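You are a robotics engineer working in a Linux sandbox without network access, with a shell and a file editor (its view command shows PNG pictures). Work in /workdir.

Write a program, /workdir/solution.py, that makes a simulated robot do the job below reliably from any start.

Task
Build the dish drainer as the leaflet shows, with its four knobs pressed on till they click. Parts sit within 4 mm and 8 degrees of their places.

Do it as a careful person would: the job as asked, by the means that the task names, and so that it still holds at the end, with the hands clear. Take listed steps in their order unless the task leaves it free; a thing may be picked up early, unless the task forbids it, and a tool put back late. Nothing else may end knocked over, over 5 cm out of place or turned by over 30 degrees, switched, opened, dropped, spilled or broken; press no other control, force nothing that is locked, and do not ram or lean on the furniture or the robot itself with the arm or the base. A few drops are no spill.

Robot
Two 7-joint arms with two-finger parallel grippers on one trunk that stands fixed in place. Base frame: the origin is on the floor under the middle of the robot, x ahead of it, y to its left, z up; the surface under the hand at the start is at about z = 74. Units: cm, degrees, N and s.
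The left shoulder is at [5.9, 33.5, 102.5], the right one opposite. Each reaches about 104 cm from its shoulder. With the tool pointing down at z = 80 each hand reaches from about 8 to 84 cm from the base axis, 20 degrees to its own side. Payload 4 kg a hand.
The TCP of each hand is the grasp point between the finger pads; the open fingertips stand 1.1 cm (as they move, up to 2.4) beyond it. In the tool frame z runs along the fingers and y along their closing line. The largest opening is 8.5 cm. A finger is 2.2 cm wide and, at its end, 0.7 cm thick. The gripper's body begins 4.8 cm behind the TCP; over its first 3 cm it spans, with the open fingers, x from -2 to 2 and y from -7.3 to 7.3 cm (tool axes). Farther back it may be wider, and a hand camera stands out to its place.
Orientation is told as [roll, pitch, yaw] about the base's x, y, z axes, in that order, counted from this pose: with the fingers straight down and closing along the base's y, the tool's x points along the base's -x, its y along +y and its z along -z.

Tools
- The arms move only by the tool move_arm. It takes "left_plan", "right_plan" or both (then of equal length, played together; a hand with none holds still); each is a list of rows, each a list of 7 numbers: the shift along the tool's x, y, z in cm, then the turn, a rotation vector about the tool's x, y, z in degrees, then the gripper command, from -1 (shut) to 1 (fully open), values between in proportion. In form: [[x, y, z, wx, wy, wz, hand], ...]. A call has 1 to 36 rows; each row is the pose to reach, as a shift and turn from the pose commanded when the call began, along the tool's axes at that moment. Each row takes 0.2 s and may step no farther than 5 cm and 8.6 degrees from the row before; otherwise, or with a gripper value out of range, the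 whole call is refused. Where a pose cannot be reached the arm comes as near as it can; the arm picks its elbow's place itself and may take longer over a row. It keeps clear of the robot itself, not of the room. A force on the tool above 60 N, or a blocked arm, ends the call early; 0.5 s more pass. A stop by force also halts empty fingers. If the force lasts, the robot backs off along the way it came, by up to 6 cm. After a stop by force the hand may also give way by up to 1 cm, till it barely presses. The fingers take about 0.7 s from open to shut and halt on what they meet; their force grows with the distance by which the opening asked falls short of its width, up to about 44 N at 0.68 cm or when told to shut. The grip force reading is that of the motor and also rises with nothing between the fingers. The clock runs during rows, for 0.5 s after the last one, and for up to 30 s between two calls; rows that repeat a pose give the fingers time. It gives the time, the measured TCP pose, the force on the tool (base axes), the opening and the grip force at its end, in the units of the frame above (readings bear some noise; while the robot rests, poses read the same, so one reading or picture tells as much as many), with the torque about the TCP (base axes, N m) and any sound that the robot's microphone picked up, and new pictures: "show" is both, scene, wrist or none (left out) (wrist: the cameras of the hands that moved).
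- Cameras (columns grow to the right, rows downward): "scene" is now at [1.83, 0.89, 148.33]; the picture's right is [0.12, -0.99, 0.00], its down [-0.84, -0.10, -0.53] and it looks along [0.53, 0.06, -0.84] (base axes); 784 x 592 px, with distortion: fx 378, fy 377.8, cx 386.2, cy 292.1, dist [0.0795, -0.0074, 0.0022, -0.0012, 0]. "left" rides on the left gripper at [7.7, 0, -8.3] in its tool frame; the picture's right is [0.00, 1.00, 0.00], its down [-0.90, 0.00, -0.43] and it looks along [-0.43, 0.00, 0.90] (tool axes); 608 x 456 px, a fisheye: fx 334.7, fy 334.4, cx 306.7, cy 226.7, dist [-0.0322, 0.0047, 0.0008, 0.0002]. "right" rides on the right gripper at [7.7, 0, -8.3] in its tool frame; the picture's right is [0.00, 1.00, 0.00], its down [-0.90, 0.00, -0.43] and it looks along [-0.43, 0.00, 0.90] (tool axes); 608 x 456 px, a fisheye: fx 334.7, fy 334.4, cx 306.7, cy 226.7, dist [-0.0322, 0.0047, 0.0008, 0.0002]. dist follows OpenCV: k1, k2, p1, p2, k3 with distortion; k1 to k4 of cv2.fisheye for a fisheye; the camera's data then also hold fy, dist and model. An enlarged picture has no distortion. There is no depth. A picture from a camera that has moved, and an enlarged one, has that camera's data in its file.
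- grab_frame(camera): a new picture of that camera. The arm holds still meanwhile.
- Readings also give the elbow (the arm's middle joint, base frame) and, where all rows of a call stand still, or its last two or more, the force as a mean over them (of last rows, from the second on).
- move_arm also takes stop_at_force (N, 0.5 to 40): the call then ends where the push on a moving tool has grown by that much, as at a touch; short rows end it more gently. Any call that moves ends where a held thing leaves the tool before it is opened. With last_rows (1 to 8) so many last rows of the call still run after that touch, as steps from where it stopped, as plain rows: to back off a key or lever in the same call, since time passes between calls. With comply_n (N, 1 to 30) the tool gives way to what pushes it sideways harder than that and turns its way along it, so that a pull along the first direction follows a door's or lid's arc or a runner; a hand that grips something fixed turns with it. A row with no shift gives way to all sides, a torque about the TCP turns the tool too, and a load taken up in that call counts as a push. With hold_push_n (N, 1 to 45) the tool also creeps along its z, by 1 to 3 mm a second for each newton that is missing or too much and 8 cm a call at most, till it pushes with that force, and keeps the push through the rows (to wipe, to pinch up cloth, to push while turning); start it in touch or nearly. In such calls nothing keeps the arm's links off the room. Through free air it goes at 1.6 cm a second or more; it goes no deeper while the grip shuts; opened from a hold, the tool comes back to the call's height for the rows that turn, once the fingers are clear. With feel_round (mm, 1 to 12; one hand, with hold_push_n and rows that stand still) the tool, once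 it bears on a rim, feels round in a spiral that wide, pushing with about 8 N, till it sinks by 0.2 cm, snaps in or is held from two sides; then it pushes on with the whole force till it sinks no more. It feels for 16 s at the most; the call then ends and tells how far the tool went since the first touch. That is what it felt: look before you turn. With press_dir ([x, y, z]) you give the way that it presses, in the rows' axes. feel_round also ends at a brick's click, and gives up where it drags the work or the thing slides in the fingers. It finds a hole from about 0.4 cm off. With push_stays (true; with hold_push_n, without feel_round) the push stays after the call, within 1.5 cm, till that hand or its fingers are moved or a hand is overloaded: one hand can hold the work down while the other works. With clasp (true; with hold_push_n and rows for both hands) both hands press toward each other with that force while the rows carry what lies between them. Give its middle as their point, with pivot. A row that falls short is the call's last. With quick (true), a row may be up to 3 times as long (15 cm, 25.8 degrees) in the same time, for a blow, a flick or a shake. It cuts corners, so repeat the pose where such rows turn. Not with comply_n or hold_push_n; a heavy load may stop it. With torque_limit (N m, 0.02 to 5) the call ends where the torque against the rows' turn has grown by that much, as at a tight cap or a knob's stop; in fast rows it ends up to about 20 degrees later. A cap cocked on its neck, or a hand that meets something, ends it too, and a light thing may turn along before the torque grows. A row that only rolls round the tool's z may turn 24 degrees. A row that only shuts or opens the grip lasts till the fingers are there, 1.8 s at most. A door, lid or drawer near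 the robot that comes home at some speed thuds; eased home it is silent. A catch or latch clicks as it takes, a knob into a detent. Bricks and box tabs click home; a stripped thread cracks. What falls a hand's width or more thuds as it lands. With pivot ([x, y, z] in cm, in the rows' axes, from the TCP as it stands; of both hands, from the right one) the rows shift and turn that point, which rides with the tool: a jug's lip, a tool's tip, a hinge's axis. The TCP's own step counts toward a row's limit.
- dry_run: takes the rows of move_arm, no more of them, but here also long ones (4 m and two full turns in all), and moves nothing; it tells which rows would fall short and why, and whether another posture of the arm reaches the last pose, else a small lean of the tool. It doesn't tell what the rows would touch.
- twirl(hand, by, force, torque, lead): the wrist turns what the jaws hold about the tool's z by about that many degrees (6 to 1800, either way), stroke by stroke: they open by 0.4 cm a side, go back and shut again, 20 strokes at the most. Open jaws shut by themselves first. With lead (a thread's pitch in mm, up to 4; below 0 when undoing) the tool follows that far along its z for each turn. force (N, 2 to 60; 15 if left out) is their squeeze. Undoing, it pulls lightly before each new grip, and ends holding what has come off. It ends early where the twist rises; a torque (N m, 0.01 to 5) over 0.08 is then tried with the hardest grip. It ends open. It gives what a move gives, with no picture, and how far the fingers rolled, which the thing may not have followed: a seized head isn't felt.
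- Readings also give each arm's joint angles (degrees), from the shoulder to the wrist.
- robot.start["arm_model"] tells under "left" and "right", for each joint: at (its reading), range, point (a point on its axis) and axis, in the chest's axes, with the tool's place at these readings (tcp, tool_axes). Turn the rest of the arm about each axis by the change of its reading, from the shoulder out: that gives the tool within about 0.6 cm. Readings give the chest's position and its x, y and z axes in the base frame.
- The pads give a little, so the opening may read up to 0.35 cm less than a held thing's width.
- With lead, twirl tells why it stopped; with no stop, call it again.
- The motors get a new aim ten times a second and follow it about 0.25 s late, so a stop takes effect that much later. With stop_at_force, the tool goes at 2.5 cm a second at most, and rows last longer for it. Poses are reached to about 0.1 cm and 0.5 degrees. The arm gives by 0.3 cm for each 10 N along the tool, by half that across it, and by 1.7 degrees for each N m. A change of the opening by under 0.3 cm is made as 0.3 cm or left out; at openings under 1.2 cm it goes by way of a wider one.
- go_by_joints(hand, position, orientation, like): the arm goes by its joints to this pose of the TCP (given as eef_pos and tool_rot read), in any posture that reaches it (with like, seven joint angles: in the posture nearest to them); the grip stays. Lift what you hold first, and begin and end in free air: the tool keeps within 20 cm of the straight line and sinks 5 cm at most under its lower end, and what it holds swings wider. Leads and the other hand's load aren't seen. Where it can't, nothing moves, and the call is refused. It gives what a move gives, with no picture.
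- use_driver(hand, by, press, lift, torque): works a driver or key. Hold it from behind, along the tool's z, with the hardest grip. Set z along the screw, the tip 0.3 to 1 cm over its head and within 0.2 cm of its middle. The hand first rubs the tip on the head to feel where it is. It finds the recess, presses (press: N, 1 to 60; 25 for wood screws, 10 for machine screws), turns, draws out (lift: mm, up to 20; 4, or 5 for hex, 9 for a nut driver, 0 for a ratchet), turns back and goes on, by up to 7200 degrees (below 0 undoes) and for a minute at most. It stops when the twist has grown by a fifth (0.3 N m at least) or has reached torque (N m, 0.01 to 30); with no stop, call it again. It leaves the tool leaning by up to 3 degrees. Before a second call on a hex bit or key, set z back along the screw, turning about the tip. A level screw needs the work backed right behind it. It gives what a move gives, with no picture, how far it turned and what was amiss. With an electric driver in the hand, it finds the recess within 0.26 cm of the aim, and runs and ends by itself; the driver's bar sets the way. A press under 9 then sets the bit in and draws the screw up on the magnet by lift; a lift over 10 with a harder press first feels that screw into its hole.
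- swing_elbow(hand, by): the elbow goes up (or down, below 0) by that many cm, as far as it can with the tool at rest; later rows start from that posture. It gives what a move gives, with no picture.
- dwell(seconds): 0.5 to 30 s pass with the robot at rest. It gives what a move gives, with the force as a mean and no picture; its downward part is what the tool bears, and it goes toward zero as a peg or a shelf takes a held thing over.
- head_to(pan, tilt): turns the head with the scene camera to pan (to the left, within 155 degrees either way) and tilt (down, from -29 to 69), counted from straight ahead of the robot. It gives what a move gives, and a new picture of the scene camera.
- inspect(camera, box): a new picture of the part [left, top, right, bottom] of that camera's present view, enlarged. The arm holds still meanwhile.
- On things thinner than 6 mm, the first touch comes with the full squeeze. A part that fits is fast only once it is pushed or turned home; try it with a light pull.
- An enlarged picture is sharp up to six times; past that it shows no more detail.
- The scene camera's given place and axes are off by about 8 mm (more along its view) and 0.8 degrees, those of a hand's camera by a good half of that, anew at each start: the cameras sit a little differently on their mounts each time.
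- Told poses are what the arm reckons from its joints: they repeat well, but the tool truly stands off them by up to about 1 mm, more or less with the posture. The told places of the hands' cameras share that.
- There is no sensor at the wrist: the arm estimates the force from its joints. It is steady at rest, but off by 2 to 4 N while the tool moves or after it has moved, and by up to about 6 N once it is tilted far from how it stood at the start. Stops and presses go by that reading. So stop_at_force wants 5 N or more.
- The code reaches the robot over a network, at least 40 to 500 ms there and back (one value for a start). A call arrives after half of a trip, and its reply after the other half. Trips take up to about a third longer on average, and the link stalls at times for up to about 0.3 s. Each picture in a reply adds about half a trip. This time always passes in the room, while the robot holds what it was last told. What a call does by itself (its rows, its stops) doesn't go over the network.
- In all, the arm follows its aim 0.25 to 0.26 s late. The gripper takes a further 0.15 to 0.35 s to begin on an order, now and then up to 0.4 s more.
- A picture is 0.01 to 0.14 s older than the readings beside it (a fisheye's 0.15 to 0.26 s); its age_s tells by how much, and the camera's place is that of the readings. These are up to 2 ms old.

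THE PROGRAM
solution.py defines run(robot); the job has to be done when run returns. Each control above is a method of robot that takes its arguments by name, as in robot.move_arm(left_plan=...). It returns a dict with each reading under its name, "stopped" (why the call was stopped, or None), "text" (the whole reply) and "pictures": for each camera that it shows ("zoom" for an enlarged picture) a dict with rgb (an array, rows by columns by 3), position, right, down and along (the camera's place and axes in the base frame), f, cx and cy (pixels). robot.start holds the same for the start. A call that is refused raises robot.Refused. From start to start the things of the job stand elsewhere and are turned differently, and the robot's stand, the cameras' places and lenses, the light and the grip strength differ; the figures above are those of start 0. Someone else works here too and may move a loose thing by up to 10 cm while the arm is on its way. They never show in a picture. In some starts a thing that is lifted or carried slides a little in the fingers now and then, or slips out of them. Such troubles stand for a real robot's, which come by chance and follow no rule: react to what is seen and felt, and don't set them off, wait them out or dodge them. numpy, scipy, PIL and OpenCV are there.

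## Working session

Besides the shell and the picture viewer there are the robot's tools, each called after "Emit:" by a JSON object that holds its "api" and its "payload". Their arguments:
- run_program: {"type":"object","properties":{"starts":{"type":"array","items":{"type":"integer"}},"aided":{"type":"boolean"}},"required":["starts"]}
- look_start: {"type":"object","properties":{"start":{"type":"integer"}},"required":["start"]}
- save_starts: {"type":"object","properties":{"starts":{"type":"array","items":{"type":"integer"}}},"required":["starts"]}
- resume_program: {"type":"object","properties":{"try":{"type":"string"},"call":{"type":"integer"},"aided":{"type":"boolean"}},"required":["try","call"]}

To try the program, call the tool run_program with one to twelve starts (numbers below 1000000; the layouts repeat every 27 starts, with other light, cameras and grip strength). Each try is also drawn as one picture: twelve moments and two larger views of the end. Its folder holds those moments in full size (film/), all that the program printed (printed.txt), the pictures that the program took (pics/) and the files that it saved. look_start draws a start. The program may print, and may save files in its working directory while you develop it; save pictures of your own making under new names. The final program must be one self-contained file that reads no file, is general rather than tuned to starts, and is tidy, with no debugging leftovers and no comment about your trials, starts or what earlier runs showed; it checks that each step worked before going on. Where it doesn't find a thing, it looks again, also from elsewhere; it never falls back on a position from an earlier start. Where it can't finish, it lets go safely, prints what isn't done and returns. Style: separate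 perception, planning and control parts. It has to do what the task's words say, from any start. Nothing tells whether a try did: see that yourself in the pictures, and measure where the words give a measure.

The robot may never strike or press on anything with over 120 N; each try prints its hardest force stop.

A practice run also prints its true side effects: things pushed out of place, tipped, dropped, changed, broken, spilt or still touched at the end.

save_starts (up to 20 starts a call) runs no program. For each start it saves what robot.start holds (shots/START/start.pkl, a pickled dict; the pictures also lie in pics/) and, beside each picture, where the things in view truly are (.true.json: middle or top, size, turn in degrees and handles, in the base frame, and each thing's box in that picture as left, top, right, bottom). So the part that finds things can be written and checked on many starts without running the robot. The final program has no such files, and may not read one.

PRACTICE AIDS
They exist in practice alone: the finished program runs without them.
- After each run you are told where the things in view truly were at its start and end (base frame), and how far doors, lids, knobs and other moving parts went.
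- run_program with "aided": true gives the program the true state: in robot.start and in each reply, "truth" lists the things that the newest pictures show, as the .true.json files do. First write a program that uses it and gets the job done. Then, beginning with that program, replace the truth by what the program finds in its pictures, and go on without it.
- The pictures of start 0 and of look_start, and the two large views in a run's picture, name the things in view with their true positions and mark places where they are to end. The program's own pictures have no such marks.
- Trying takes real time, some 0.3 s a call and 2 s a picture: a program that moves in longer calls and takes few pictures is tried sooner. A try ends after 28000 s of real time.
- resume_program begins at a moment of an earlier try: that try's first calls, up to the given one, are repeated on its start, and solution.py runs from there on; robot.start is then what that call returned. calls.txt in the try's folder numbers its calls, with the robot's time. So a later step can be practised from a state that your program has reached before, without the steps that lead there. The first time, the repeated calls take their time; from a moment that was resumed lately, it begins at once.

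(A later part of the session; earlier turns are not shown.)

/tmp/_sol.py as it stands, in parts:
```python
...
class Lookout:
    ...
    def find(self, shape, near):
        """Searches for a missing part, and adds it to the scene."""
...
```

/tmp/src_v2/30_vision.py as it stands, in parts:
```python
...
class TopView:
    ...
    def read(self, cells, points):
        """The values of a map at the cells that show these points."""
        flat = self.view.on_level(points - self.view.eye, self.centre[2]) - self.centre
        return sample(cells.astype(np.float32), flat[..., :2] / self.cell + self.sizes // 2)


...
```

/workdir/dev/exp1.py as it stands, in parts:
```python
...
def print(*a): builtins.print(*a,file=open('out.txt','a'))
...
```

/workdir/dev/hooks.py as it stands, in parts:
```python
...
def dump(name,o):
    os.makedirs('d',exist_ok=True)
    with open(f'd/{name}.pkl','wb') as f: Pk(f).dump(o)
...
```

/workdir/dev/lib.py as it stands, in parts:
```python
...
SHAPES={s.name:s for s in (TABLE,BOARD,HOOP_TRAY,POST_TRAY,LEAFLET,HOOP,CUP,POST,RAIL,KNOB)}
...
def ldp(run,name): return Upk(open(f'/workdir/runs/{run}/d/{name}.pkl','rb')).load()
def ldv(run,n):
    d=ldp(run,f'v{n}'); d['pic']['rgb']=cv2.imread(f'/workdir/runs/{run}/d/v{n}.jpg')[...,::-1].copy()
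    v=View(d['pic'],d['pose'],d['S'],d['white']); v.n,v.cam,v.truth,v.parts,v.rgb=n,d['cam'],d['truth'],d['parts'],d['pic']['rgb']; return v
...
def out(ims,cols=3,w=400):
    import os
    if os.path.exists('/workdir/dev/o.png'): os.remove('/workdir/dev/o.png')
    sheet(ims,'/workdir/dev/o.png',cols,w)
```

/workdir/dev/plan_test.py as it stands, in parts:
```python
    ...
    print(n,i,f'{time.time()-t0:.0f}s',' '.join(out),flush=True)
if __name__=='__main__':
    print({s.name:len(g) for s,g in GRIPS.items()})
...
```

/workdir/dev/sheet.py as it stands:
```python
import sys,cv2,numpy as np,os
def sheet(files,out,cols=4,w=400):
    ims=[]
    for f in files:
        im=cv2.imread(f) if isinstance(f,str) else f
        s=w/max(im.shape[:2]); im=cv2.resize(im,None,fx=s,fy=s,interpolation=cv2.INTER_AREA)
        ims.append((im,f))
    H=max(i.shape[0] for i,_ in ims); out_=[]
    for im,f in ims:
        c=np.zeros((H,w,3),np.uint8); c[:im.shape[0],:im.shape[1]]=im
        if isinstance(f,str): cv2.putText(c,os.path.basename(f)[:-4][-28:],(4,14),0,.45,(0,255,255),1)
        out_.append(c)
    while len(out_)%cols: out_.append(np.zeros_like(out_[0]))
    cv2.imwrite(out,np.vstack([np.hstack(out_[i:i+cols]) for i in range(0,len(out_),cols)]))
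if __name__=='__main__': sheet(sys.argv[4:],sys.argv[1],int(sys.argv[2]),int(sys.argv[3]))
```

```bash
cd /workdir; cat src/55_grips*
```

```text
# ======================================================================================
# Planning: grips, stops on the way, viewpoints
# ======================================================================================

@dataclass(eq=False)
class Grip:
    """A way to hold a part."""
    tool: np.ndarray    # the tool's pose in the part's frame
    anchor: np.ndarray  # the point of the part between the pads
    width: float
    spare: float        # how much wider the fingers open
    cost: float
    firm: bool          # good for putting the part into its seat


def grip(anchor, closing, lean, bite, width, spare, cost=0.0, firm=True, roll=np.eye(3)):
    """Fingers that lean about their closing line and end by the bite beyond the anchor."""
    along, closing = roll @ rotation(lean * closing) @ -Z, roll @ closing
    tool = frame(anchor + (bite - fingertip_reach(width)) * along,
                 np.array([np.cross(closing, along), closing, along]).T)
    return Grip(tool, np.array(anchor, float), width, spare, cost, firm)


def both_leans(table):
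    return [(sign * lean, *rest) for lean, *rest in table for sign in {1, -1 if lean else 1}]


def shallow_bite(radius, lean):
    """The deepest bite that leaves a finger's corner above the surface on which a rod lies."""
    return (radius - 0.08 - 1.1 * abs(np.cos(np.radians(lean)))) / abs(np.sin(np.radians(lean)))


def hoop_grips():
    grips = [grip((0, 0, HOOP_BAR), Y, lean, bite, 1.0, 1.4, abs(roll) / 45 + (bite < 0.9), abs(roll) < 60,
                  rotation(roll * X))
             for roll in (0, 25, -25, 50, -50, 70, -70, 90, -90, 115, -115) for lean in (0, 15, -15, 30, -30)
             for bite in ([0.95, 0.42] if lean == 0 else [0.95])]
    grips += [grip((HOOP_SPAN, 0, 3.6), side * X, lean, bite, 1.0, 1.6, 1.5 + (bite < 0.9), roll=rotation(roll * Z))
              for lean in (45, -45, 60, -60, 90, -90, 120, -120) for side in (1, -1)
              for roll in (0, 30, -30, 60, -60, 90)
              for bite in ([0.9, shallow_bite(0.5, lean)] if roll == 0 else [0.9])]
    return [g for g in grips if has_room(HOOP.solids, [g.tool], g.width + g.spare)]


def cup_grips():
    table = [(0, 7.0, 1.6), (15, 6.6, 1.4), (30, 6.3, 1.3), (45, 5.3, 1.2), (60, 5.0, 1.2), (90, 4.2, 1.2),
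             (135, 3.2, 1.2)]
    return [grip(height * Z, Y, lean, bite, 5.6, 1.9, firm=abs(lean) <= 45) for lean, height, bite in both_leans(table)]


def post_grips():
    table = [(0, 6.6, 1.2), (15, 6.5, 1.2), (30, 6.2, 1.1), (45, 5.6, 1.0), (60, 5.0, 1.0), (90, 4.2, 1.0),
             (135, 2.6, 1.0)]
    table += [(lean, 4.4, shallow_bite(0.8, lean)) for lean in (45, 60, 90, 120, 135)]
    return [grip(height * Z, Y, lean, bite, 1.6, 1.9, cost=float(bite < 0.9))
            for lean, height, bite in both_leans(table)]


def rail_grips():
    table = [(0, 1.0), (0, 0.4), (15, 0.8), (15, 0.15), (30, 0.6)]
    grips = [grip((x, 0, 0.5), Y, lean, bite, 2.4, 1.5, abs(x) / 8 + (bite < 0.5))
             for lean, bite in both_leans(table) for x in (0, 3, -3, 6, -6, 11, -11)]
    return grips + [grip((x, 0, 0.5), Y, 0, 1.0, 1.0, 1.6, 2.0, False, rotation(roll * X))
                    for roll in (90, -90) for x in (0, 5, -5)]


def knob_grips():
    table = [(0, 0.55), (15, 0.45), (35, 0.2), (45, 0.05), (60, 0.5), (75, 0.7), (90, 0.9), (105, 0.7),
             (120, 0.5), (135, 0.05), (145, 0.2), (165, 0.45)]
    grips = [grip(0.9 * Z, Y, lean, bite, 2.2, 1.8, (bite < 0.4) + (bite < 0.1) + 1.5 * (lean != 0), abs(lean) <= 15)
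             for lean, bite in both_leans(table) + [(180, 0.55)]]
    grips += [grip(0.9 * Z, Y, lean, -0.35, 2.2, 1.8, 5.0, False) for lean in (0, 180)]
    grips += [grip(height * Z, Y, lean, 0.6, 2.2, 1.8, 3.0, False) for lean in (90, -90) for height in (0, 1.8)]
    return grips + [grip(0.9 * Z, Y, 0, bite, 1.8, 1.8, cost, False, rotation(roll * X)) for roll in (90, -90)
                    for bite, cost in ((0.6, 2.0), (0.15, 3.0), (-0.25, 4.0), (-0.58, 7.0))]


@functools.lru_cache(None)
def makeshift_grips(shape):
    """Grips anywhere on a part and with any corner of the pads, only good for getting it out of a tight spot."""
    level, across = np.eye(3), rotation(90 * Y)
    if shape is HOOP:
        rods = [((x, 0, HOOP_BAR), level) for x in (0, 2.2)] + [((4.15, 0, 6.9), rotation(45 * Y))]
        rods += [((HOOP_SPAN, 0, z), across) for z in (0.2, 1.2, 2.4, 3.6, 4.8)]
        sites = [(anchor, 1.0, axes @ rotation(roll * X)) for anchor, axes in rods for roll in range(0, 360, 15)]
    elif shape is RAIL:
        sites = [((x, 0, 0.5), width, rotation(roll * X)) for x in np.linspace(-14.7, 14.7, 11)
                 for roll, width in ((0, 2.4), (90, 1.0), (-90, 1.0))]
    else:
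        sites = {POST: [(z * Z, 1.6, across) for z in np.linspace(-0.2, 7.8, 8)] + [(9.6 * Z, 1.0, across)],
                 CUP: [(z * Z, 5.6, across) for z in (1.0, 4.2, 7.5)] + [((0, 2.65, 7.6), 0.3, level)],
                 KNOB: [(0.9 * Z, 2.2, across), (0.9 * Z, 1.8, rotation(90 * X))]}[shape]
    leans = range(0, 360, 15) if shape is KNOB else (0, 15, -15, 30, -30, 45, -45, 70, -70)
    grips = []
    for (anchor, width, axes), lean, bite, aside in itertools.product(
            sites, leans, (0.7, 0.35, 0.1, -0.25), (0, 0.7, -0.7) if shape is KNOB else (0,)):
        if bite > 0 or (shape is not HOOP and abs(lean) >= 30):
            grips.append(grip(anchor, Y, lean, bite, width, 1.6, 5 - 6 * bite + 2 * abs(aside), False, axes))
            grips[-1].tool = grips[-1].tool @ shift(aside, 0, 0)
    return grips


GRIPS = {HOOP: hoop_grips(), CUP: cup_grips(), POST: post_grips(), RAIL: rail_grips(), KNOB: knob_grips()}
APPROACH = 7.0  # from how far the fingers come straight at a part
LIFT = 2.5      # how far a part is lifted straight out
HOVER = 1.2     # how far a part is held over what it goes into
# How a part may be let go over a flat place: on it, a little above it, or tipped so that it falls flat.
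RELEASES = [lambda pose: pose, lambda pose: raised(pose, 1.0), lambda pose: raised(pose, 1.0) @ turn(X, 50)]


def equivalents(shape, pose):
    """The poses in which a part looks and fits the same as in this one."""
    if shape is RAIL and pose[2, 2] < -0.5:
        pose = pose @ shift(0, 0, RAIL_THICKNESS) @ turn(X, 180)
    if shape in ROUND and abs(pose[2, 2]) < 0.999:
        pose = pose @ turn(Z, np.degrees(np.arctan2(pose[2, 1], pose[2, 0])))
    return np.array([pose @ turn(Z, spin) for spin in range(0, 360, 15 if shape in ROUND else 180)])


def flat_places(part, scene):
    """Free places on the table and the trays where a part can be stood or laid down, the roomiest first."""
    shape, solids = part.shape, scene.obstacles(part)
    poses = [laid_down(shape, Z, 0, 0 * Z, 0)] if shape in GREEN_SHAPES else []
    poses += [laid_down(shape, {HOOP: Y, RAIL: Z}.get(shape, X), yaw, 0 * Z, 0) for yaw in range(0, 360, 45)]
    prints = [np.unique(np.round(moved(pose, shape.skin) * (1, 1, 0)), axis=0) for pose in poses]
    grid = [(x, y, 0) for x in range(-13, 14, 2) for y in range(-10, 11, 2)]
    points = np.vstack([moved(tray.pose, grid) for tray in scene.trays] + [scene.bare_spots[:, :3]])
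    points[:, 2] = scene.floor(points)
    around = points[:, None] + np.vstack([r * ring(1, 1) for r in (2, 4, 6)])
    roominess = [np.sum((scene.floor(near) == near[0, 2]) & (solids.distance(near + 0.6 * Z, 1) > 0.5))
                 for near in around]
    rolling = 3.0 if shape in ROUND else 0.5
    spots, places = [], []
    for point in points[np.argsort(roominess)[::-1]]:
        deck = scene.decks[scene.deck_under(point)[0]]
        if deck is scene.board or any(np.linalg.norm(point - spot) < 5.5 for spot in spots):
            continue
        free = [pose for pose, footprint in zip(poses, prints)
                if (scene.floor(point + footprint) == point[2]).all()
                and (deck is not scene.table or scene.is_bare(point + footprint, rolling))
                and min(solids.distance(point + footprint + z * Z, 1).min() for z in (0.9, 2.4)) > 0.8]
        spots += [point] * bool(free)
        places += [Place(shape, deck, inverse(deck.pose) @ frame(point) @ pose) for pose in free]
    return places


@dataclass
class Hold:
    """A hand on a part: where the part is, how wide the fingers open, and which way the part can leave."""
    pose: np.ndarray
    opening: float
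    way_out: np.ndarray
    depth: float
    cost: float
    blockers: list

    def lift(self, clearance):
        """The shift that takes the part out of what holds it, and so much farther."""
        return frame(self.way_out * (self.depth + clearance))


@dataclass
class Leg:
    """One carry: a part is taken and set down."""
    part: Part
    place: Place
    side: str
    grip: Grip
    pick: Hold
    put: Hold
    onward: list  # roughly the tool's path from where the fingers come at the part
    cost: float   # of the whole route that begins with this leg


def check_hold(part, pose, place, grip, scene, movable):
    """Whether there is room to bring the hand to a part at this pose and to take the part away."""
    tool = pose @ grip.tool
    depth = place.depth if place else 0.0
    free = [other for other in scene.parts if other is not part and not (depth and other.place)]
    ways = [Z] if depth else [Z, -tool[:3, 2]]
    spares = [grip.spare, grip.spare / 2] + [0.5] * (not place and not grip.firm)

    def fit_without(others):
        solids, over = scene.obstacles(part, *others), sum((p.solids for p in free if p not in others), Solids())
        holds = []
        for way, spare in itertools.product(ways, spares):
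            lifts = [frame(way * (depth + rise)) for rise in (HOVER, 3.5)]
            if (has_room(solids, [tool @ shift(0, 0, -back) for back in (0, 2, 4, APPROACH)], grip.width + spare)
                    and has_room(solids, [tool] + [lift @ tool for lift in lifts], grip.width)):
                caught = any(over.distance(moved(lift @ pose, part.shape.skin)).min() < -0.2
                             for lift in [frame(0.4 * way)] + lifts)
                cost = 0.6 * spares.index(spare) ** 2 + 0.6 * (way[2] < 1) + 10 * len(others)
                if not caught:
                    return Hold(pose, grip.width + spare, way, depth, cost, others)
                if not place:
                    holds.append(Hold(pose, grip.width + spare, way, depth, cost + 15, others))
        return holds[0] if holds else None

    hold = fit_without([])
    if hold or not movable or not fit_without(movable):
        return hold
    blockers = list(movable)
    for other in movable:
        if fit_without([p for p in blockers if p is not other]):
            blockers.remove(other)
    return fit_without(blockers)


def rehearse(reach, grip, pick, put, solids):
    """A path on which the arm can do a whole carry, or None."""
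    take, leave, back = pick.pose @ grip.tool, put.pose @ grip.tool, shift(0, 0, -APPROACH)
    lifted, hover = pick.lift(LIFT) @ take, put.lift(HOVER) @ leave
    for long_way in (False, True):
        path = (through(take @ back, take, lifted)
                + crossing(reach, lifted, hover, max(lifted[2, 3], hover[2, 3]) + 6, 0, long_way)
                + through(hover, leave, leave @ back))
        if next(reach.starts_for(take @ back, path, solids), None) is not None:
            return path
    return None


class Planner:
    """Chooses arms, grips and stops on the way that bring a part to a place."""
    LEG_COST, MOST_LEGS, STEEPEST = 4.0, 4, 64.0

    def __init__(self, scene, reaches):
        self.scene, self.reaches = scene, reaches
        self.shunned = []  # (side, tool pose, cost) where things went wrong
        self.efforts = {}

    def effort(self, side, tools):
        """The cost of holding the tool at each of these poses."""
        tilts = angle(tools[..., :3, 2], -Z)
        costs = np.where(tilts < self.STEEPEST, 1.5 * (tilts / 45) ** 2, np.inf)
        costs[np.isfinite(costs)] += self.reaches[side].strain(tools[np.isfinite(costs)])
        return costs

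    def hold_costs(self, grips, poses):
        """For each arm and grip, the cost of holding a part at each of its equivalent poses."""
        tools = poses @ np.array([g.tool for g in grips])[:, None]
        key = tuple(grips), poses[0].tobytes()
        if key not in self.efforts:
            self.efforts[key] = np.array([self.effort(side, tools) + [[g.cost / 2] for g in grips]
                                          for side in self.reaches], np.float32)
        costs = self.efforts[key].copy()
        for side, tool, cost in self.shunned:
            if np.linalg.norm(tool[:3, 3] - poses[0, :3, 3]) < 15:
                alike = ((tools[..., :3, :3] * tool[:3, :3]).sum((-1, -2)) > 2.9)
                alike &= np.linalg.norm(tools[..., :3, 3] - tool[:3, 3], axis=-1) < 2
                costs[list(self.reaches).index(side), alike] += cost
        return costs.reshape(-1, len(poses))

    def _route(self, costs, tolls, goals):
        """The cheapest way from node 0 to a goal, as its cost and (node, hold) for each pick and put."""
        arrived = np.where(np.arange(len(costs)) == 0, 0.0, np.inf)
        best, layers = (np.inf, []), []
        for _ in range(self.MOST_LEGS):
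            taking = arrived[:, None] + costs
            putting = taking.min(0) + costs + self.LEG_COST + tolls[:, None]
            arrived = putting.min(1)
            layers.append((taking.argmin(0), putting.argmin(1)))
            node = goals[np.argmin(arrived[goals])]
            if arrived[node] < best[0]:
                best = (arrived[node], [])
                for sources, holds in reversed(layers):
                    best[1][:0] = [(sources[holds[node]], holds[node]), (node, holds[node])]
                    node = best[1][0][0]
        return best

    def first_leg(self, part, goals, stops=(), movable=(), grips=None):
        """The first carry of the cheapest route of a part to one of the goals, or None."""
        shape, grips, places = part.shape, grips or GRIPS[part.shape], [part.place, *stops, *goals]
        poses = np.array([equivalents(shape, pose) for pose in [part.pose] + [place.pose for place in places[1:]]])
        costs = np.array([self.hold_costs(grips, spins) for spins in poses])
        holds = list(itertools.product(self.reaches, grips))
        seats = [node for node, place in enumerate(places) if node and place in self.scene.seats]
        costs[np.ix_(seats, [not g.firm for _, g in holds])] = np.inf
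        tolls = 0.02 * sum(np.linalg.norm(poses[:, 0, :2, 3] - poses[end, 0, :2, 3], axis=1) for end in (0, -1))
        cheapest, checked, paths, solids = costs.min(-1), {}, {}, self.scene.obstacles(part)
        while True:
            cost, route = self._route(cheapest, tolls, np.arange(len(places) - len(goals), len(places)))
            route = [(node, hold, np.argmin(costs[node, hold])) for node, hold in route]
            if not route:
                return None
            end = next((end for end in route if end not in checked), None)
            pair = next((pair for pair in zip(route[::2], route[1::2]) if paths.get(pair) is None), None)
            if end:
                node, hold, spin = end
                checked[end] = check_hold(part, poses[node, spin], places[node], holds[hold][1], self.scene, movable)
                costs[end] += checked[end].cost if checked[end] else np.inf
            elif pair:
                side, chosen = holds[pair[0][1]]
                paths[pair] = rehearse(self.reaches[side], chosen, checked[pair[0]], checked[pair[1]], solids)
                end = max(pair, key=lambda end: costs[end])
                costs[end] += 0 if paths[pair] else np.inf
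            else:
                return Leg(part, places[route[1][0]], *holds[route[0][1]], checked[route[0]], checked[route[1]],
                           paths[tuple(route[:2])], cost)
            cheapest[end[:2]] = costs[end[:2]].min()

    def stops(self, part):
        holders = [place for place in self.scene.free_places(part.shape) if not place.pins]
        return holders + flat_places(part, self.scene)

    def aside(self, part, away_from, distance, movable=()):
        """The carry that takes a part, with any grip, to a free place well away from some points; or None."""
        scene = self.scene
        places = [place for place in self.stops(part) if (place not in scene.seats or part.shape is scene.due)
                  and np.linalg.norm((away_from - place.pose[:3, 3])[:, :2], axis=1).min() > distance]
        leg = places and self.first_leg(part, places, movable=movable)
        if leg or not places:
            return leg or None
        grips, flat = self.makeshifts(part, movable), [place for place in places if not place.depth]
        for release in RELEASES[:None if part.shape is RAIL else 2] if grips and flat else ():
            places = [dataclasses.replace(place, offset=release(place.offset)) for place in flat]
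            leg = leg or self.first_leg(part, places, movable=movable, grips=grips)
        return leg or None

    def makeshifts(self, part, movable, count=12):
        """The best few makeshift grips for which there is room at a part as it lies."""
        grips, poses = makeshift_grips(part.shape), equivalents(part.shape, part.pose)
        costs = self.hold_costs(grips, poses).reshape(len(self.reaches), len(grips), -1).min(0)
        solids, found = self.scene.obstacles(part, *movable).near(part.middle, part.shape.radius + 5), []
        for i, spin in sorted(np.argwhere(np.isfinite(costs)), key=lambda at: costs[tuple(at)]):
            chosen = grips[i]
            tips = moved(poses[spin] @ chosen.tool, fingertips(chosen.width + 0.5))
            if (chosen not in found and solids.distance(tips).min() > 0
                    and check_hold(part, poses[spin], part.place, chosen, self.scene, movable)):
                found.append(chosen)
                if len(found) == count:
                    break
        return found

    def hemmed_in(self, part):
        """Whether the hands could not take this part once the drainer's frame stands."""
        later = copy.copy(self.scene)
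        later.parts = later.of_shape(KNOB) + [Part(s.shape, s.pose, s) for s in later.seats if s.shape is not KNOB]
        return Planner(later, self.reaches).aside(part, part.skin, 0) is None

    def blockers(self, part):
        """The fewest parts that have to give way before this one can be taken."""
        movable = [other for other in self.scene.parts if other is not part and not self.scene.is_fast(other)
                   and np.linalg.norm(other.middle - part.middle) < 30]
        leg = self.aside(part, part.skin, 0, movable)
        return leg.pick.blockers if leg else []

    def next_leg(self, parts, seats):
        """The next carry toward filling one of these seats, the hardest to reach first; or None."""
        def hardness(seat):
            tools = equivalents(seat.shape, seat.pose) @ GRIPS[seat.shape][0].tool
            return min(9.0, self.effort(nearest, tools).min()) + 0.01 * seat.pose[0, 3] + 0.02 * np.linalg.norm(
                seat.pose[:3, 3] - middle)

        def cheapest(legs):
            return min((leg for leg in legs if leg), key=lambda leg: leg.cost + 2 * bool(leg.part.place), default=None)

        middle = np.mean([part.middle for part in parts], axis=0)
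        nearest = min(self.reaches, key=lambda side: np.linalg.norm(self.reaches[side].shoulder - middle))
        for seat in sorted(seats, key=hardness, reverse=True):
            leg = cheapest(self.first_leg(part, [seat]) for part in parts)
            if not leg or leg.cost > 2.5 * self.LEG_COST:
                leg = cheapest(self.first_leg(part, [seat], [s for s in self.stops(part) if s is not seat])
                               for part in parts)
            if leg:
                return leg
        return None


def viewpoints(reach, mount, point, distance):
    """Tool poses within reach from which the hand's camera sees a point from this far, with their strains."""
    tilts = [0 * X] + [tilt * way for tilt in (22, 44) for way in ring(1, 1)[::2]]
    poses = np.array([tool_pose((0, 0, 0), tilt, heading) for tilt in tilts for heading in range(0, 360, 30)])
    cameras = poses @ mount
    poses[:, :3, 3] = point - distance * cameras[:, :3, :3] @ unit([0, -0.2, 1]) - cameras[:, :3, 3]
    return [(pose, strain) for pose, strain in zip(poses, reach.strain(poses)) if strain < 1.5]


def tip_of(post):
    return moved(post, POST_LENGTH * Z)


def way_in(shape, seated, depth, posts):
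    """The poses through which a part goes down into its place, over the pins of these posts as they lean."""
    if shape is KNOB and posts:
        over = frame(tip_of(posts[0]), seated[:3, :3])
        return [raised(over, 0.5), raised(over, -0.4), raised(seated, -0.3)]
    if not posts:
        return [raised(seated, depth + 0.5), raised(seated, -0.4)]
    near, far = sorted((tip_of(post) for post in posts), key=lambda tip: tip @ seated[:3, 0])

    def spanning(hole_over, near_height, far_height):
        along = unit(far + far_height * Z - near - near_height * Z)
        middle = (near + near_height * Z + RAIL_HOLE * along, far + far_height * Z - RAIL_HOLE * along)[hole_over]
        return frame(middle, rotation(swing(seated[:3, 0], along)) @ seated[:3, :3])

    return [spanning(0, 0.5, 1.4), spanning(0, -0.55, 0.35), spanning(1, -0.55, 0.35), spanning(1, -0.7, -0.6),
            raised(seated, 0.7), raised(seated, -0.4)]
```

```bash
cd /workdir; cat dev/hooks.py dev/lib.py dev/sight_cases.py dev/build.sh dev/odd.sh dev/ends.py
```

```text
# ---- DEV ONLY: logging, truth comparison, state dumps, injected drops
import pickle,time,builtins,os,traceback,json
CFG=dict(save_views=True,drops=None,state=None,stop_after=None)
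#CFG
np.set_printoptions(precision=2,suppress=True,linewidth=200)
def log(*a):
    with open('out.txt','a') as f: builtins.print(f'{TAP.n:4d} {time.time()-TAP.t0:5.0f}',' '*TAP.depth,*a,file=f)
SHAPES={s.name:s for s in (TABLE,BOARD,HOOP_TRAY,POST_TRAY,LEAFLET,HOOP,CUP,POST,RAIL,KNOB)}
class Pk(pickle.Pickler):
    def persistent_id(s,o):
        if isinstance(o,Shape): return ('shape',o.name)
        if isinstance(o,Tap): return ('tap',)
        if isinstance(o,type) and globals().get(o.__name__) is o: return ('cls',o.__name__)
class Upk(pickle.Unpickler):
    def persistent_load(s,p): return SHAPES[p[1]] if p[0]=='shape' else TAP if p[0]=='tap' else globals()[p[1]]
class Tap:
    def __init__(s,robot): s.r=robot; s.start=robot.start; s.Refused=robot.Refused; s.n=0; s.t0=time.time(); s.depth=0; s.truth=[]; s.pic=None; s.drop=None; s.dropped=set(); s.rng=np.random.default_rng([CFG.get('seed',0),int(abs(robot.start['left_eef_pos'][0])*1000)])
    def __getattr__(s,name):
        f=getattr(s.r,name)
        def g(**kw):
            r=f(**kw); s.n+=1
            if r.get('truth'): s.truth=r['truth']
            if name=='inspect': s.pic=r['pictures']['zoom']
            ex=[l[:170] for l in r['text'].split('\n') if not l.startswith(('left_','right_','time','chest','head','truth','hardest','stops so','left joints','right joints'))]
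            if 'leant' in r['text']: builtins.print('LEANT',s.n)
            if name=='inspect' and r.get('heard'): log('inspect heard',r['heard'])
            if CFG.get('fakepop') and 'snap' in str(r.get('heard')):
                CFG['fakepop']-=1
                if not CFG['fakepop']: r['heard']='snap, pop'
            if name!='inspect' and ('leant' in r['text'] or r.get('stopped') or 'short' in r['text'] or r.get('heard') or 'hold_push_n' in kw):
                sd='left' if 'left_plan' in kw else 'right'; log('  >',name,{k:v for k,v in kw.items() if 'plan' not in k and k!='press_dir'},r.get(sd+'_eef_pos'),r.get(sd+'_wrist_force'),ex)
            return r
        return g
NAMES={'hoop':'plate hoop','cup':'cutlery cup','post':'corner post','rail':'side rail','knob':'post knob','board':'drip board'}
def sp(shape,pose):
    m=moved(pose,shape.middle); s=f"{shape.name} {m} tilt {angle(pose[:3,2],Z):.1f}"
    T=[t for t in TAP.truth if t['name']==NAMES.get(shape.name)]
    if T:
        t=min(T,key=lambda t:np.linalg.norm(m-t['centre'])); s+=f" [err {m-t['centre']} t{t['tilt']}]"
    return s
def fmt(o):
    if isinstance(o,Body): return sp(o.shape,o.pose)+(' placed' if getattr(o,'place',None) else '')
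    if isinstance(o,Sighting): return f"S({o.pose[:3,3]} up {o.pose[2,:3]} sup {o.support:.2f} ev {o.evidence:.0f} seen {o.seen:.1f})"
    if isinstance(o,Leg): return f"Leg({fmt(o.part)} {o.side} grip {GRIPS[o.part.shape].index(o.grip) if o.grip in GRIPS[o.part.shape] else 'M%.1f'%o.grip.cost} tilt {angle((o.pick.pose@o.grip.tool)[:3,2],-Z):.0f}/{angle((o.put.pose@o.grip.tool)[:3,2],-Z):.0f} -> {o.put.pose[:3,3]} d{o.place.depth} cost {o.cost:.1f})"
    if isinstance(o,Shape): return o.name
    if isinstance(o,(list,tuple)) and o and isinstance(o[0],Sighting): return ' '.join(map(fmt,o[:3]))
    if isinstance(o,(bool,np.bool_,float,str)) or (isinstance(o,np.ndarray) and o.size==3): return str(o)
    return ''
def trace(owner,name,before=True,after=None):
    f=getattr(owner,name) if owner else globals()[name]
    def g(*a,**k):
        if before: log(name,*filter(None,map(fmt,a)))
        TAP.depth+=1
        try: r=f(*a,**k)
        except Exception as e:
            TAP.depth-=1
            if not getattr(e,'logged',0): log(name,'!!',type(e).__name__,e); e.logged=1
            raise
        TAP.depth-=1
        t=after(r,*a) if after else fmt(r)
        if t: log(name,'=',t)
        return r
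    setattr(owner,name,g) if owner else globals().__setitem__(name,g)
def dump(name,o):
    os.makedirs('d',exist_ok=True)
    with open(f'd/{name}.pkl','wb') as f: Pk(f).dump(o)
_look=Camera.look
def look(s,points,margin):
    v=_look(s,points,margin); v.n=TAP.n; v.cam=s.name
    if CFG['save_views']:
        os.makedirs('d',exist_ok=True); cv2.imwrite(f'd/v{TAP.n}.jpg',TAP.pic['rgb'][...,::-1],[1,95])
        dump(f'v{TAP.n}',dict(pic={k:x for k,x in TAP.pic.items() if k!='rgb'},pose=v.pose,S=v.robot_solids,white=s.white,cam=s.name,truth=TAP.truth,parts=[(p.shape,p.pose) for p in JOB.scene.parts]))
    return v
Camera.look=look
_measure=measure; LAST=[]
def measure(g,v,s):
    r=_measure(g,v,s); LAST[:]=[(q,x) for q,x in zip(g,r)]; return r
def last(): return ' | '.join(f"{q.shape.name} {q.value*q.spread} sup {x.support:.2f} seen {x.seen:.1f}" for q,x in LAST)
for o,n in ((Lookout,'find'),(Lookout,'sight'),(Lookout,'review'),(Job,'carry'),(Carry,'give_up'),(None,'press_home'),(Job,'free'),(Job,'straighten')): trace(o,n)
trace(None,'locate',False,lambda r,*a:f"{a[0].name} {len(a[1])} views {[v.n for v in a[2]]} {fmt(r)}")
trace(Lookout,'examine',True,lambda r,s,p:fmt(p) if p in s.scene.parts else 'gone')
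trace(Lookout,'confirm',False,lambda r,s,p,*a:f"{r} {fmt(p)} {last()}")
trace(Carry,'measure_in_hand',False,lambda r,s,p:f"{fmt(s.part)} {last()}")
trace(Carry,'insert',False,lambda r,s,p,seated,posts:f"{r} off {s.part.middle-moved(seated,s.part.shape.middle)} click {s.part.clicked}")
trace(Carry,'take',False,lambda r,s:f"width {s.arm.width}")
trace(None,'find_swing',False,lambda r,*a:f'from {a[1].round()} to {r and r[1][-1].round()} stages {r and len(r[1])}')
trace(Job,'advance',False,lambda r,*a:'')
trace(Lookout,'take_stock',False,lambda r,s:'\n   '.join(fmt(b) for b in [s.scene.board,s.scene.leaflet,*s.scene.trays,*s.scene.of_shape(CUP),*s.scene.of_shape(KNOB)] if b)+f' bare {len(s.scene.bare_spots)}')
_move=Arm.move
def move(s,poses,opening=None,ask_first=False,**k):
    poses=list(poses); d=TAP.drop
    if d and s.held_width and ask_first:
        TAP.drop=None; i=min(int(d*len(poses)),len(poses)-1)
        if not _move(s,poses[:i+1],opening,ask_first,**k): return False
        w=s.held_width; s.held_width=None; _move(s,[s.pose]*2,w+1.5); _move(s,[s.pose]*3,0); log('!! DROP at',s.pose[:3,3],f'{d:.2f}'); raise Slipped('injected')
    return _move(s,poses,opening,ask_first,**k)
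Arm.move=move
_crun=Carry.run
def crun(s):
    sh=s.part.shape.name; TAP.drop=None
    if CFG['drops'] and sh not in TAP.dropped and TAP.rng.random()<CFG['drops'].get(sh,0): TAP.drop=TAP.rng.uniform(.05,1.0)
    d=TAP.drop
    try: _crun(s)
    finally:
        if d and not TAP.drop: TAP.dropped.add(sh)
Carry.run=crun
_adv=Job.advance
def advance(s):
    fm,ef=s.lookout.first_map,s.planner.efforts; s.lookout.first_map=None; s.planner.efforts={}; dump(f's{TAP.n}',s); s.lookout.first_map=fm; s.planner.efforts=ef
    if not os.path.exists('d/map.pkl'): dump('map',fm)
    if CFG['stop_after'] and CFG['stop_after'](s): raise Stuck('dev stop')
    return _adv(s)
Job.advance=advance
_init=Job.__init__
def init(s,robot):
    global JOB; JOB=s
    if not CFG['state']: return _init(s,robot)
    run_,n=CFG['state']; s.__dict__=Upk(open(f'/workdir/runs/{run_}/d/s{n}.pkl','rb')).load().__dict__; TAP.n=n
    s.lookout.first_map=Upk(open(f'/workdir/runs/{run_}/d/map.pkl','rb')).load(); Job.survey=lambda s:None
Job.__init__=init
_run=run
def run(robot):
    global TAP; TAP=Tap(robot)
    try: _run(TAP)
    except Exception: log(traceback.format_exc()); builtins.print('CRASH',traceback.format_exc()[-300:])
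    log('END')
    builtins.print('calls',TAP.n,'secs',round(time.time()-TAP.t0))
import glob,sys,json,pickle,time
_src=''.join(open(f).read()+'\n\n' for f in sorted(glob.glob('/workdir/src/*.py')))
open('/tmp/_sol.py','w').write(_src)
exec(compile(_src,'/tmp/_sol.py','exec'))
sys.path.insert(0,'/workdir/dev')
from sheet import sheet
np.set_printoptions(precision=3,suppress=True,linewidth=180)
def told(p):
    u,_,vt=np.linalg.svd(np.array([p['right'],p['down'],p['along']],float).T); return frame(p['position'],u@vt)
def loadpic(f):
    d=json.load(open(f[:-4]+'.json')); d['rgb']=cv2.imread(f)[...,::-1].copy(); return d
def rgb_of(v):
    l,g,w=v.shades.transpose(2,0,1); r=l-g/3+2*w/3
    return np.clip(np.exp(np.dstack([r-2*w,r+g,r]))-12,0,255).astype(np.uint8)
def overlay(v,items,solids=None,scale=1,gain=1.3):
    im=cv2.resize(np.clip(rgb_of(v)*gain,0,255).astype(np.uint8),None,fx=scale,fy=scale,interpolation=cv2.INTER_CUBIC)
    for k,(s,p) in enumerate(items):
        o=v.visible(s,p,sum((a.solids.at(b) for j,(a,b) in enumerate(items) if j!=k),solids or Solids()))
        for u,c in zip(v.project(o.points),o.cues):
            x,y=np.round((u+.5)*scale-.5).astype(int); im[y,x:x+1+(scale>1)]=[(0,0,255),(255,0,255),(255,255,0),(0,255,255)][c[0]]
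    return im
def yaw_of(p): return np.degrees(np.arctan2(p[1,0],p[0,0]))
def show(p): return f'{p[:3,3].round(2)} yaw {yaw_of(p):.1f} tilt {angle(p[:3,2],Z):.1f}'
def loadrun(run):
    out=[]
    for tag,c,pic,pose,rs,truth,arms in pickle.load(open(run+'/data.pkl','rb')):
        S=Solids(rs['poses'],rs['halves'],rs['rounds']); out.append(dict(tag=tag,cam=c,pic=pic,pose=pose,S=S,truth=truth,arms=arms))
    return out
def mkview(d,corr=None): 
    v=View(d['pic'],d['pose']@(corr[d['cam']] if corr else np.eye(4)),d['S']); return v
RUNS=sorted(glob.glob('/workdir/runs/01[012]_*'))
CAL=pickle.load(open('/workdir/dev/cal.pkl','rb'))
KIND={'plate hoop':HOOP,'cutlery cup':CUP,'corner post':POST,'side rail':RAIL,'post knob':KNOB}
HALF={'hoop':4.05,'cup':4.25,'post':5,'rail':.5,'knob':.9}
def tpose(t):
    s=KIND[t['name']]; yaw=t['yaw']+(90 if s is HOOP else 0)
    return s,frame(np.array(t['centre'])-HALF[s.name]*Z,rotation(yaw*Z))
def bgr(d): return d['pic']['rgb'][...,::-1].copy()
SHAPES={s.name:s for s in (TABLE,BOARD,HOOP_TRAY,POST_TRAY,LEAFLET,HOOP,CUP,POST,RAIL,KNOB)}
class Upk(pickle.Unpickler):
    def persistent_load(s,p): return SHAPES[p[1]] if p[0]=='shape' else None if p[0]=='tap' else globals()[p[1]]
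def ldp(run,name): return Upk(open(f'/workdir/runs/{run}/d/{name}.pkl','rb')).load()
def ldv(run,n):
    d=ldp(run,f'v{n}'); d['pic']['rgb']=cv2.imread(f'/workdir/runs/{run}/d/v{n}.jpg')[...,::-1].copy()
    v=View(d['pic'],d['pose'],d['S'],d['white']); v.n,v.cam,v.truth,v.parts,v.rgb=n,d['cam'],d['truth'],d['parts'],d['pic']['rgb']; return v
def ov(v,items=(),solids=None):
    im=v.rgb[...,::-1].copy()
    for k,(s,p) in enumerate(items):
        o=v.visible(s,p,sum((a.solids.at(b) for j,(a,b) in enumerate(items) if j!=k),solids or Solids()))
        for u,c in zip(v.project(o.points),o.cues): cv2.circle(im,tuple(np.round(u).astype(int).tolist()),1,[(0,0,255),(255,0,255),(255,255,0),(0,255,255)][c[0]],-1)
    cv2.putText(im,f'{v.n} {v.cam}',(5,25),0,.8,(0,255,255),2); return im
def out(ims,cols=3,w=400):
    import os
    if os.path.exists('/workdir/dev/o.png'): os.remove('/workdir/dev/o.png')
    sheet(ims,'/workdir/dev/o.png',cols,w)
# collects the sightings of loose parts after falls: views, scene and result
exec(open('/workdir/dev/lib.py').read())
import os
NAMES={'hoop':'plate hoop','cup':'cutlery cup','post':'corner post','rail':'side rail','knob':'post knob'}
def cases(pat='0[12][0-9]'):
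    for f in sorted(glob.glob(f'/workdir/runs/{pat}_*/out.txt')):
        run=f.split('/')[3]
        if run[:3]<'018': continue
        ss=sorted(int(re.findall(r's(\d+)\.pkl',x)[0]) for x in glob.glob(f'/workdir/runs/{run}/d/s*.pkl'))
        for l in open(f):
            m=re.match(r' *(\d+) +\d+ +sight (\w+) \[(.*?)\]',l)
            if m: a,name,spot=int(m[1]),m[2],np.array(m[3].split(),float)
            m=re.match(r' *(\d+) +\d+ +sight = S\(\[(.*?)\]',l)
            if m:
                b=int(m[1]); later=[k for k in ss if k>=b]
                if not later: continue
                sc=ldp(run,f's{later[0]}').scene; o=np.array(m[2].split(),float)
                P=[p for p in sc.parts if p.shape.name==name and np.allclose(p.pose[:3,3],o,atol=.02) and not p.place]
                ns=[n for n in range(a+1,b+1) if os.path.exists(f'/workdir/runs/{run}/d/v{n}.pkl')]
                if P: yield run,ns,sc,P[0]
def err(shape,p,V):
    m=moved(p,shape.middle); T=[t for v in V for t in v.truth if t['name']==NAMES[shape.name]]
    if not T: return 9,99
    t=min(T,key=lambda t:np.linalg.norm(m-t['centre'])); a=angle(p[:3,2],Z)
    return np.linalg.norm(m-t['centre']),min(abs(a-t['tilt']),abs(180-a-t['tilt']) if shape is RAIL else 999)
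#!/bin/bash
# build.sh [final | dev "python lines to set CFG"]
cd /workdir
python - "$@" <<'P'
import sys,glob
s='\n\n'.join(open(f).read().rstrip('\n')+'\n' for f in sorted(glob.glob('src/*.py')))
if sys.argv[1]!='final': s+='\n\n'+open('dev/hooks.py').read().replace('#CFG\n',(sys.argv[2] if len(sys.argv)>2 else '')+'\n')
open('solution.py','w').write(s); compile(s,'solution.py','exec')
P
python -m pyflakes solution.py 2>/dev/null | head
#!/bin/bash
# odd.sh run: unusual events only
awk -v a=${2:-0} -v b=${3:-99999} '$1>=a && $1<=b' runs/$1/out.txt | grep -E '!!|confirm = False|insert = False|gone|d0\.0 cost|find |heard: .*pop|give_up|press_home|straighten|make_room|free |Trace|Error|leant|fall short|out of reach|blocked' | sed -E 's/ +/ /g; s/tilt 0\.[0-9] //' | cut -c1-${W:-170}
# ends.py RUN...: the last hand picture of each run, with the parts as the program has them
exec(open('/workdir/dev/lib.py').read())
ims=[]
for run in sys.argv[1:]:
    ns=sorted((int(re.findall(r'v(\d+)\.pkl',x)[0]) for x in glob.glob(f'/workdir/runs/{run}/d/v*.pkl')),reverse=True)
    s=max(int(re.findall(r's(\d+)\.pkl',x)[0]) for x in glob.glob(f'/workdir/runs/{run}/d/s*.pkl')); sc=ldp(run,f's{s}').scene
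    for n in [n for n in ns if ldp(run,f'v{n}')['cam']!='scene'][:2][::-1]:
        im=ov(ldv(run,n),[(p.shape,p.pose) for p in sc.parts if not p.place],sc.solids(*[p for p in sc.parts if not p.place])); cv2.putText(im,run,(5,55),0,.8,(0,255,255),2); ims.append(im)
out(ims,4,380)
```

```bash
cd /workdir; cat > dev/first_cases.py <<'E'
# first-stage sight cases inside find(): views, spot, scene, true missing parts
exec(open('/workdir/dev/lib.py').read())
import os
NAMES={'hoop':'plate hoop','cup':'cutlery cup','post':'corner post','rail':'side rail','knob':'post knob'}
def first_cases(pat='0[12][0-9]'):
    for f in sorted(glob.glob(f'/workdir/runs/{pat}_*/out.txt')):
        run=f.split('/')[3]
        if run[:3]<'017' or not os.path.exists(f'/workdir/runs/{run}/d'): continue
        ss=sorted(int(re.findall(r's(\d+)\.pkl',x)[0]) for x in glob.glob(f'/workdir/runs/{run}/d/s*.pkl'))
        fstart=None; cur=None
        for l in open(f):
            m=re.match(r' *(\d+) +\d+ +find (\w+)( \[(.*?)\])?',l)
            if m and m[2] in NAMES: fstart=int(m[1]); k=0
            if re.match(r' *\d+ +\d+ +(examine|carry|review) ',l): fstart=None
            m=re.match(r' *(\d+) +\d+ +sight (\w+) \[(.*?)\]',l)
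            if m and fstart is not None: cur=(m[2],np.array(m[3].split(),float))
            m=re.match(r' *(\d+) +\d+ +locate = (\w+) \d+ views \[(.*?)\]',l)
            if m and cur:
                ns=[int(x) for x in m[3].split(',')]; s=max(x for x in ss if x<=fstart)
                yield run,s,cur[0],cur[1],ns,k; k+=1; cur=None
def missing_truth(name,sc,V):
    T={tuple(t['centre']):t for v in V[::-1] for t in v.truth if t['name']==NAMES[name]}
    return [t for t in T.values() if all(np.linalg.norm(p.middle-t['centre'])>1.5 for p in sc.parts if p.shape.name==name)]
if __name__=='__main__':
    C=[]
    for run,s,name,spot,ns,k in first_cases():
        try: V=[ldv(run,n) for n in ns]; sc=ldp(run,f's{s}').scene
        except Exception as e: print('skip',run,s,repr(e)[:50]); continue
        T=missing_truth(name,sc,V); reach=min(SHAPES[name].radius+3,9)
        T=[t for t in T if np.abs(np.array(t['centre'])-spot)[:2].max()<reach]
        C.append((run,s,name,spot,ns,k,T[0] if T else None))
    pickle.dump(C,open('/workdir/dev/first.pkl','wb'))
    print(len(C),collections.Counter((c[2],c[6] is not None) for c in C))
    print([c for c in C if c[6]][0])
E
OMP_NUM_THREADS=1 python dev/first_cases.py; cat dev/ed.py; du -sh runs; df -h /workdir | tail -1
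```

```text
129 Counter({('hoop', True): 38, ('knob', False): 22, ('hoop', False): 20, ('post', True): 19, ('rail', True): 11, ('knob', True): 9, ('cup', True): 5, ('post', False): 4, ('cup', False): 1})
('018_start67', 131, 'hoop', array([40.85,  3.42, 80.81]), [140, 141], 0, {'name': 'plate hoop', 'centre': [40.7, 3.5, 79.7], 'size': [1.0, 10.8, 8.1], 'yaw': -86.0, 'tilt': 0, 'foot_top_z': [75.6, 83.7]})
import re
def sub(f,a,b,n=1):
    f='/workdir/'+(f if '/' in f else 'src/'+[x for x in __import__('os').listdir('/workdir/src') if x.startswith(f)][0])
    s=open(f).read(); assert s.count(a)>=1,(f,a); assert n is None or s.count(a)==n,(f,a,s.count(a)); open(f,'w').write(s.replace(a,b))
def redef(f,name,new):
    """replace def/class `name` (Class.method ok) by new text; '' deletes"""
    import ast
    f='/workdir/'+(f if '/' in f else 'src/'+[x for x in __import__('os').listdir('/workdir/src') if x.startswith(f)][0])
    s=open(f).read(); node=ast.parse(s)
    for p in name.split('.'): node=[n for n in node.body if getattr(n,'name',None)==p][0]
    L=s.split('\n'); a=min([node.lineno]+[d.lineno for d in node.decorator_list])-1; b=node.end_lineno
    if not new:
        while b<len(L) and not L[b].strip(): b+=1
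    L[a:b]=new.strip('\n').split('\n') if new else []
    open(f,'w').write('\n'.join(L))
18G	runs
/dev/vda        252G   20G   62G  24% /
```

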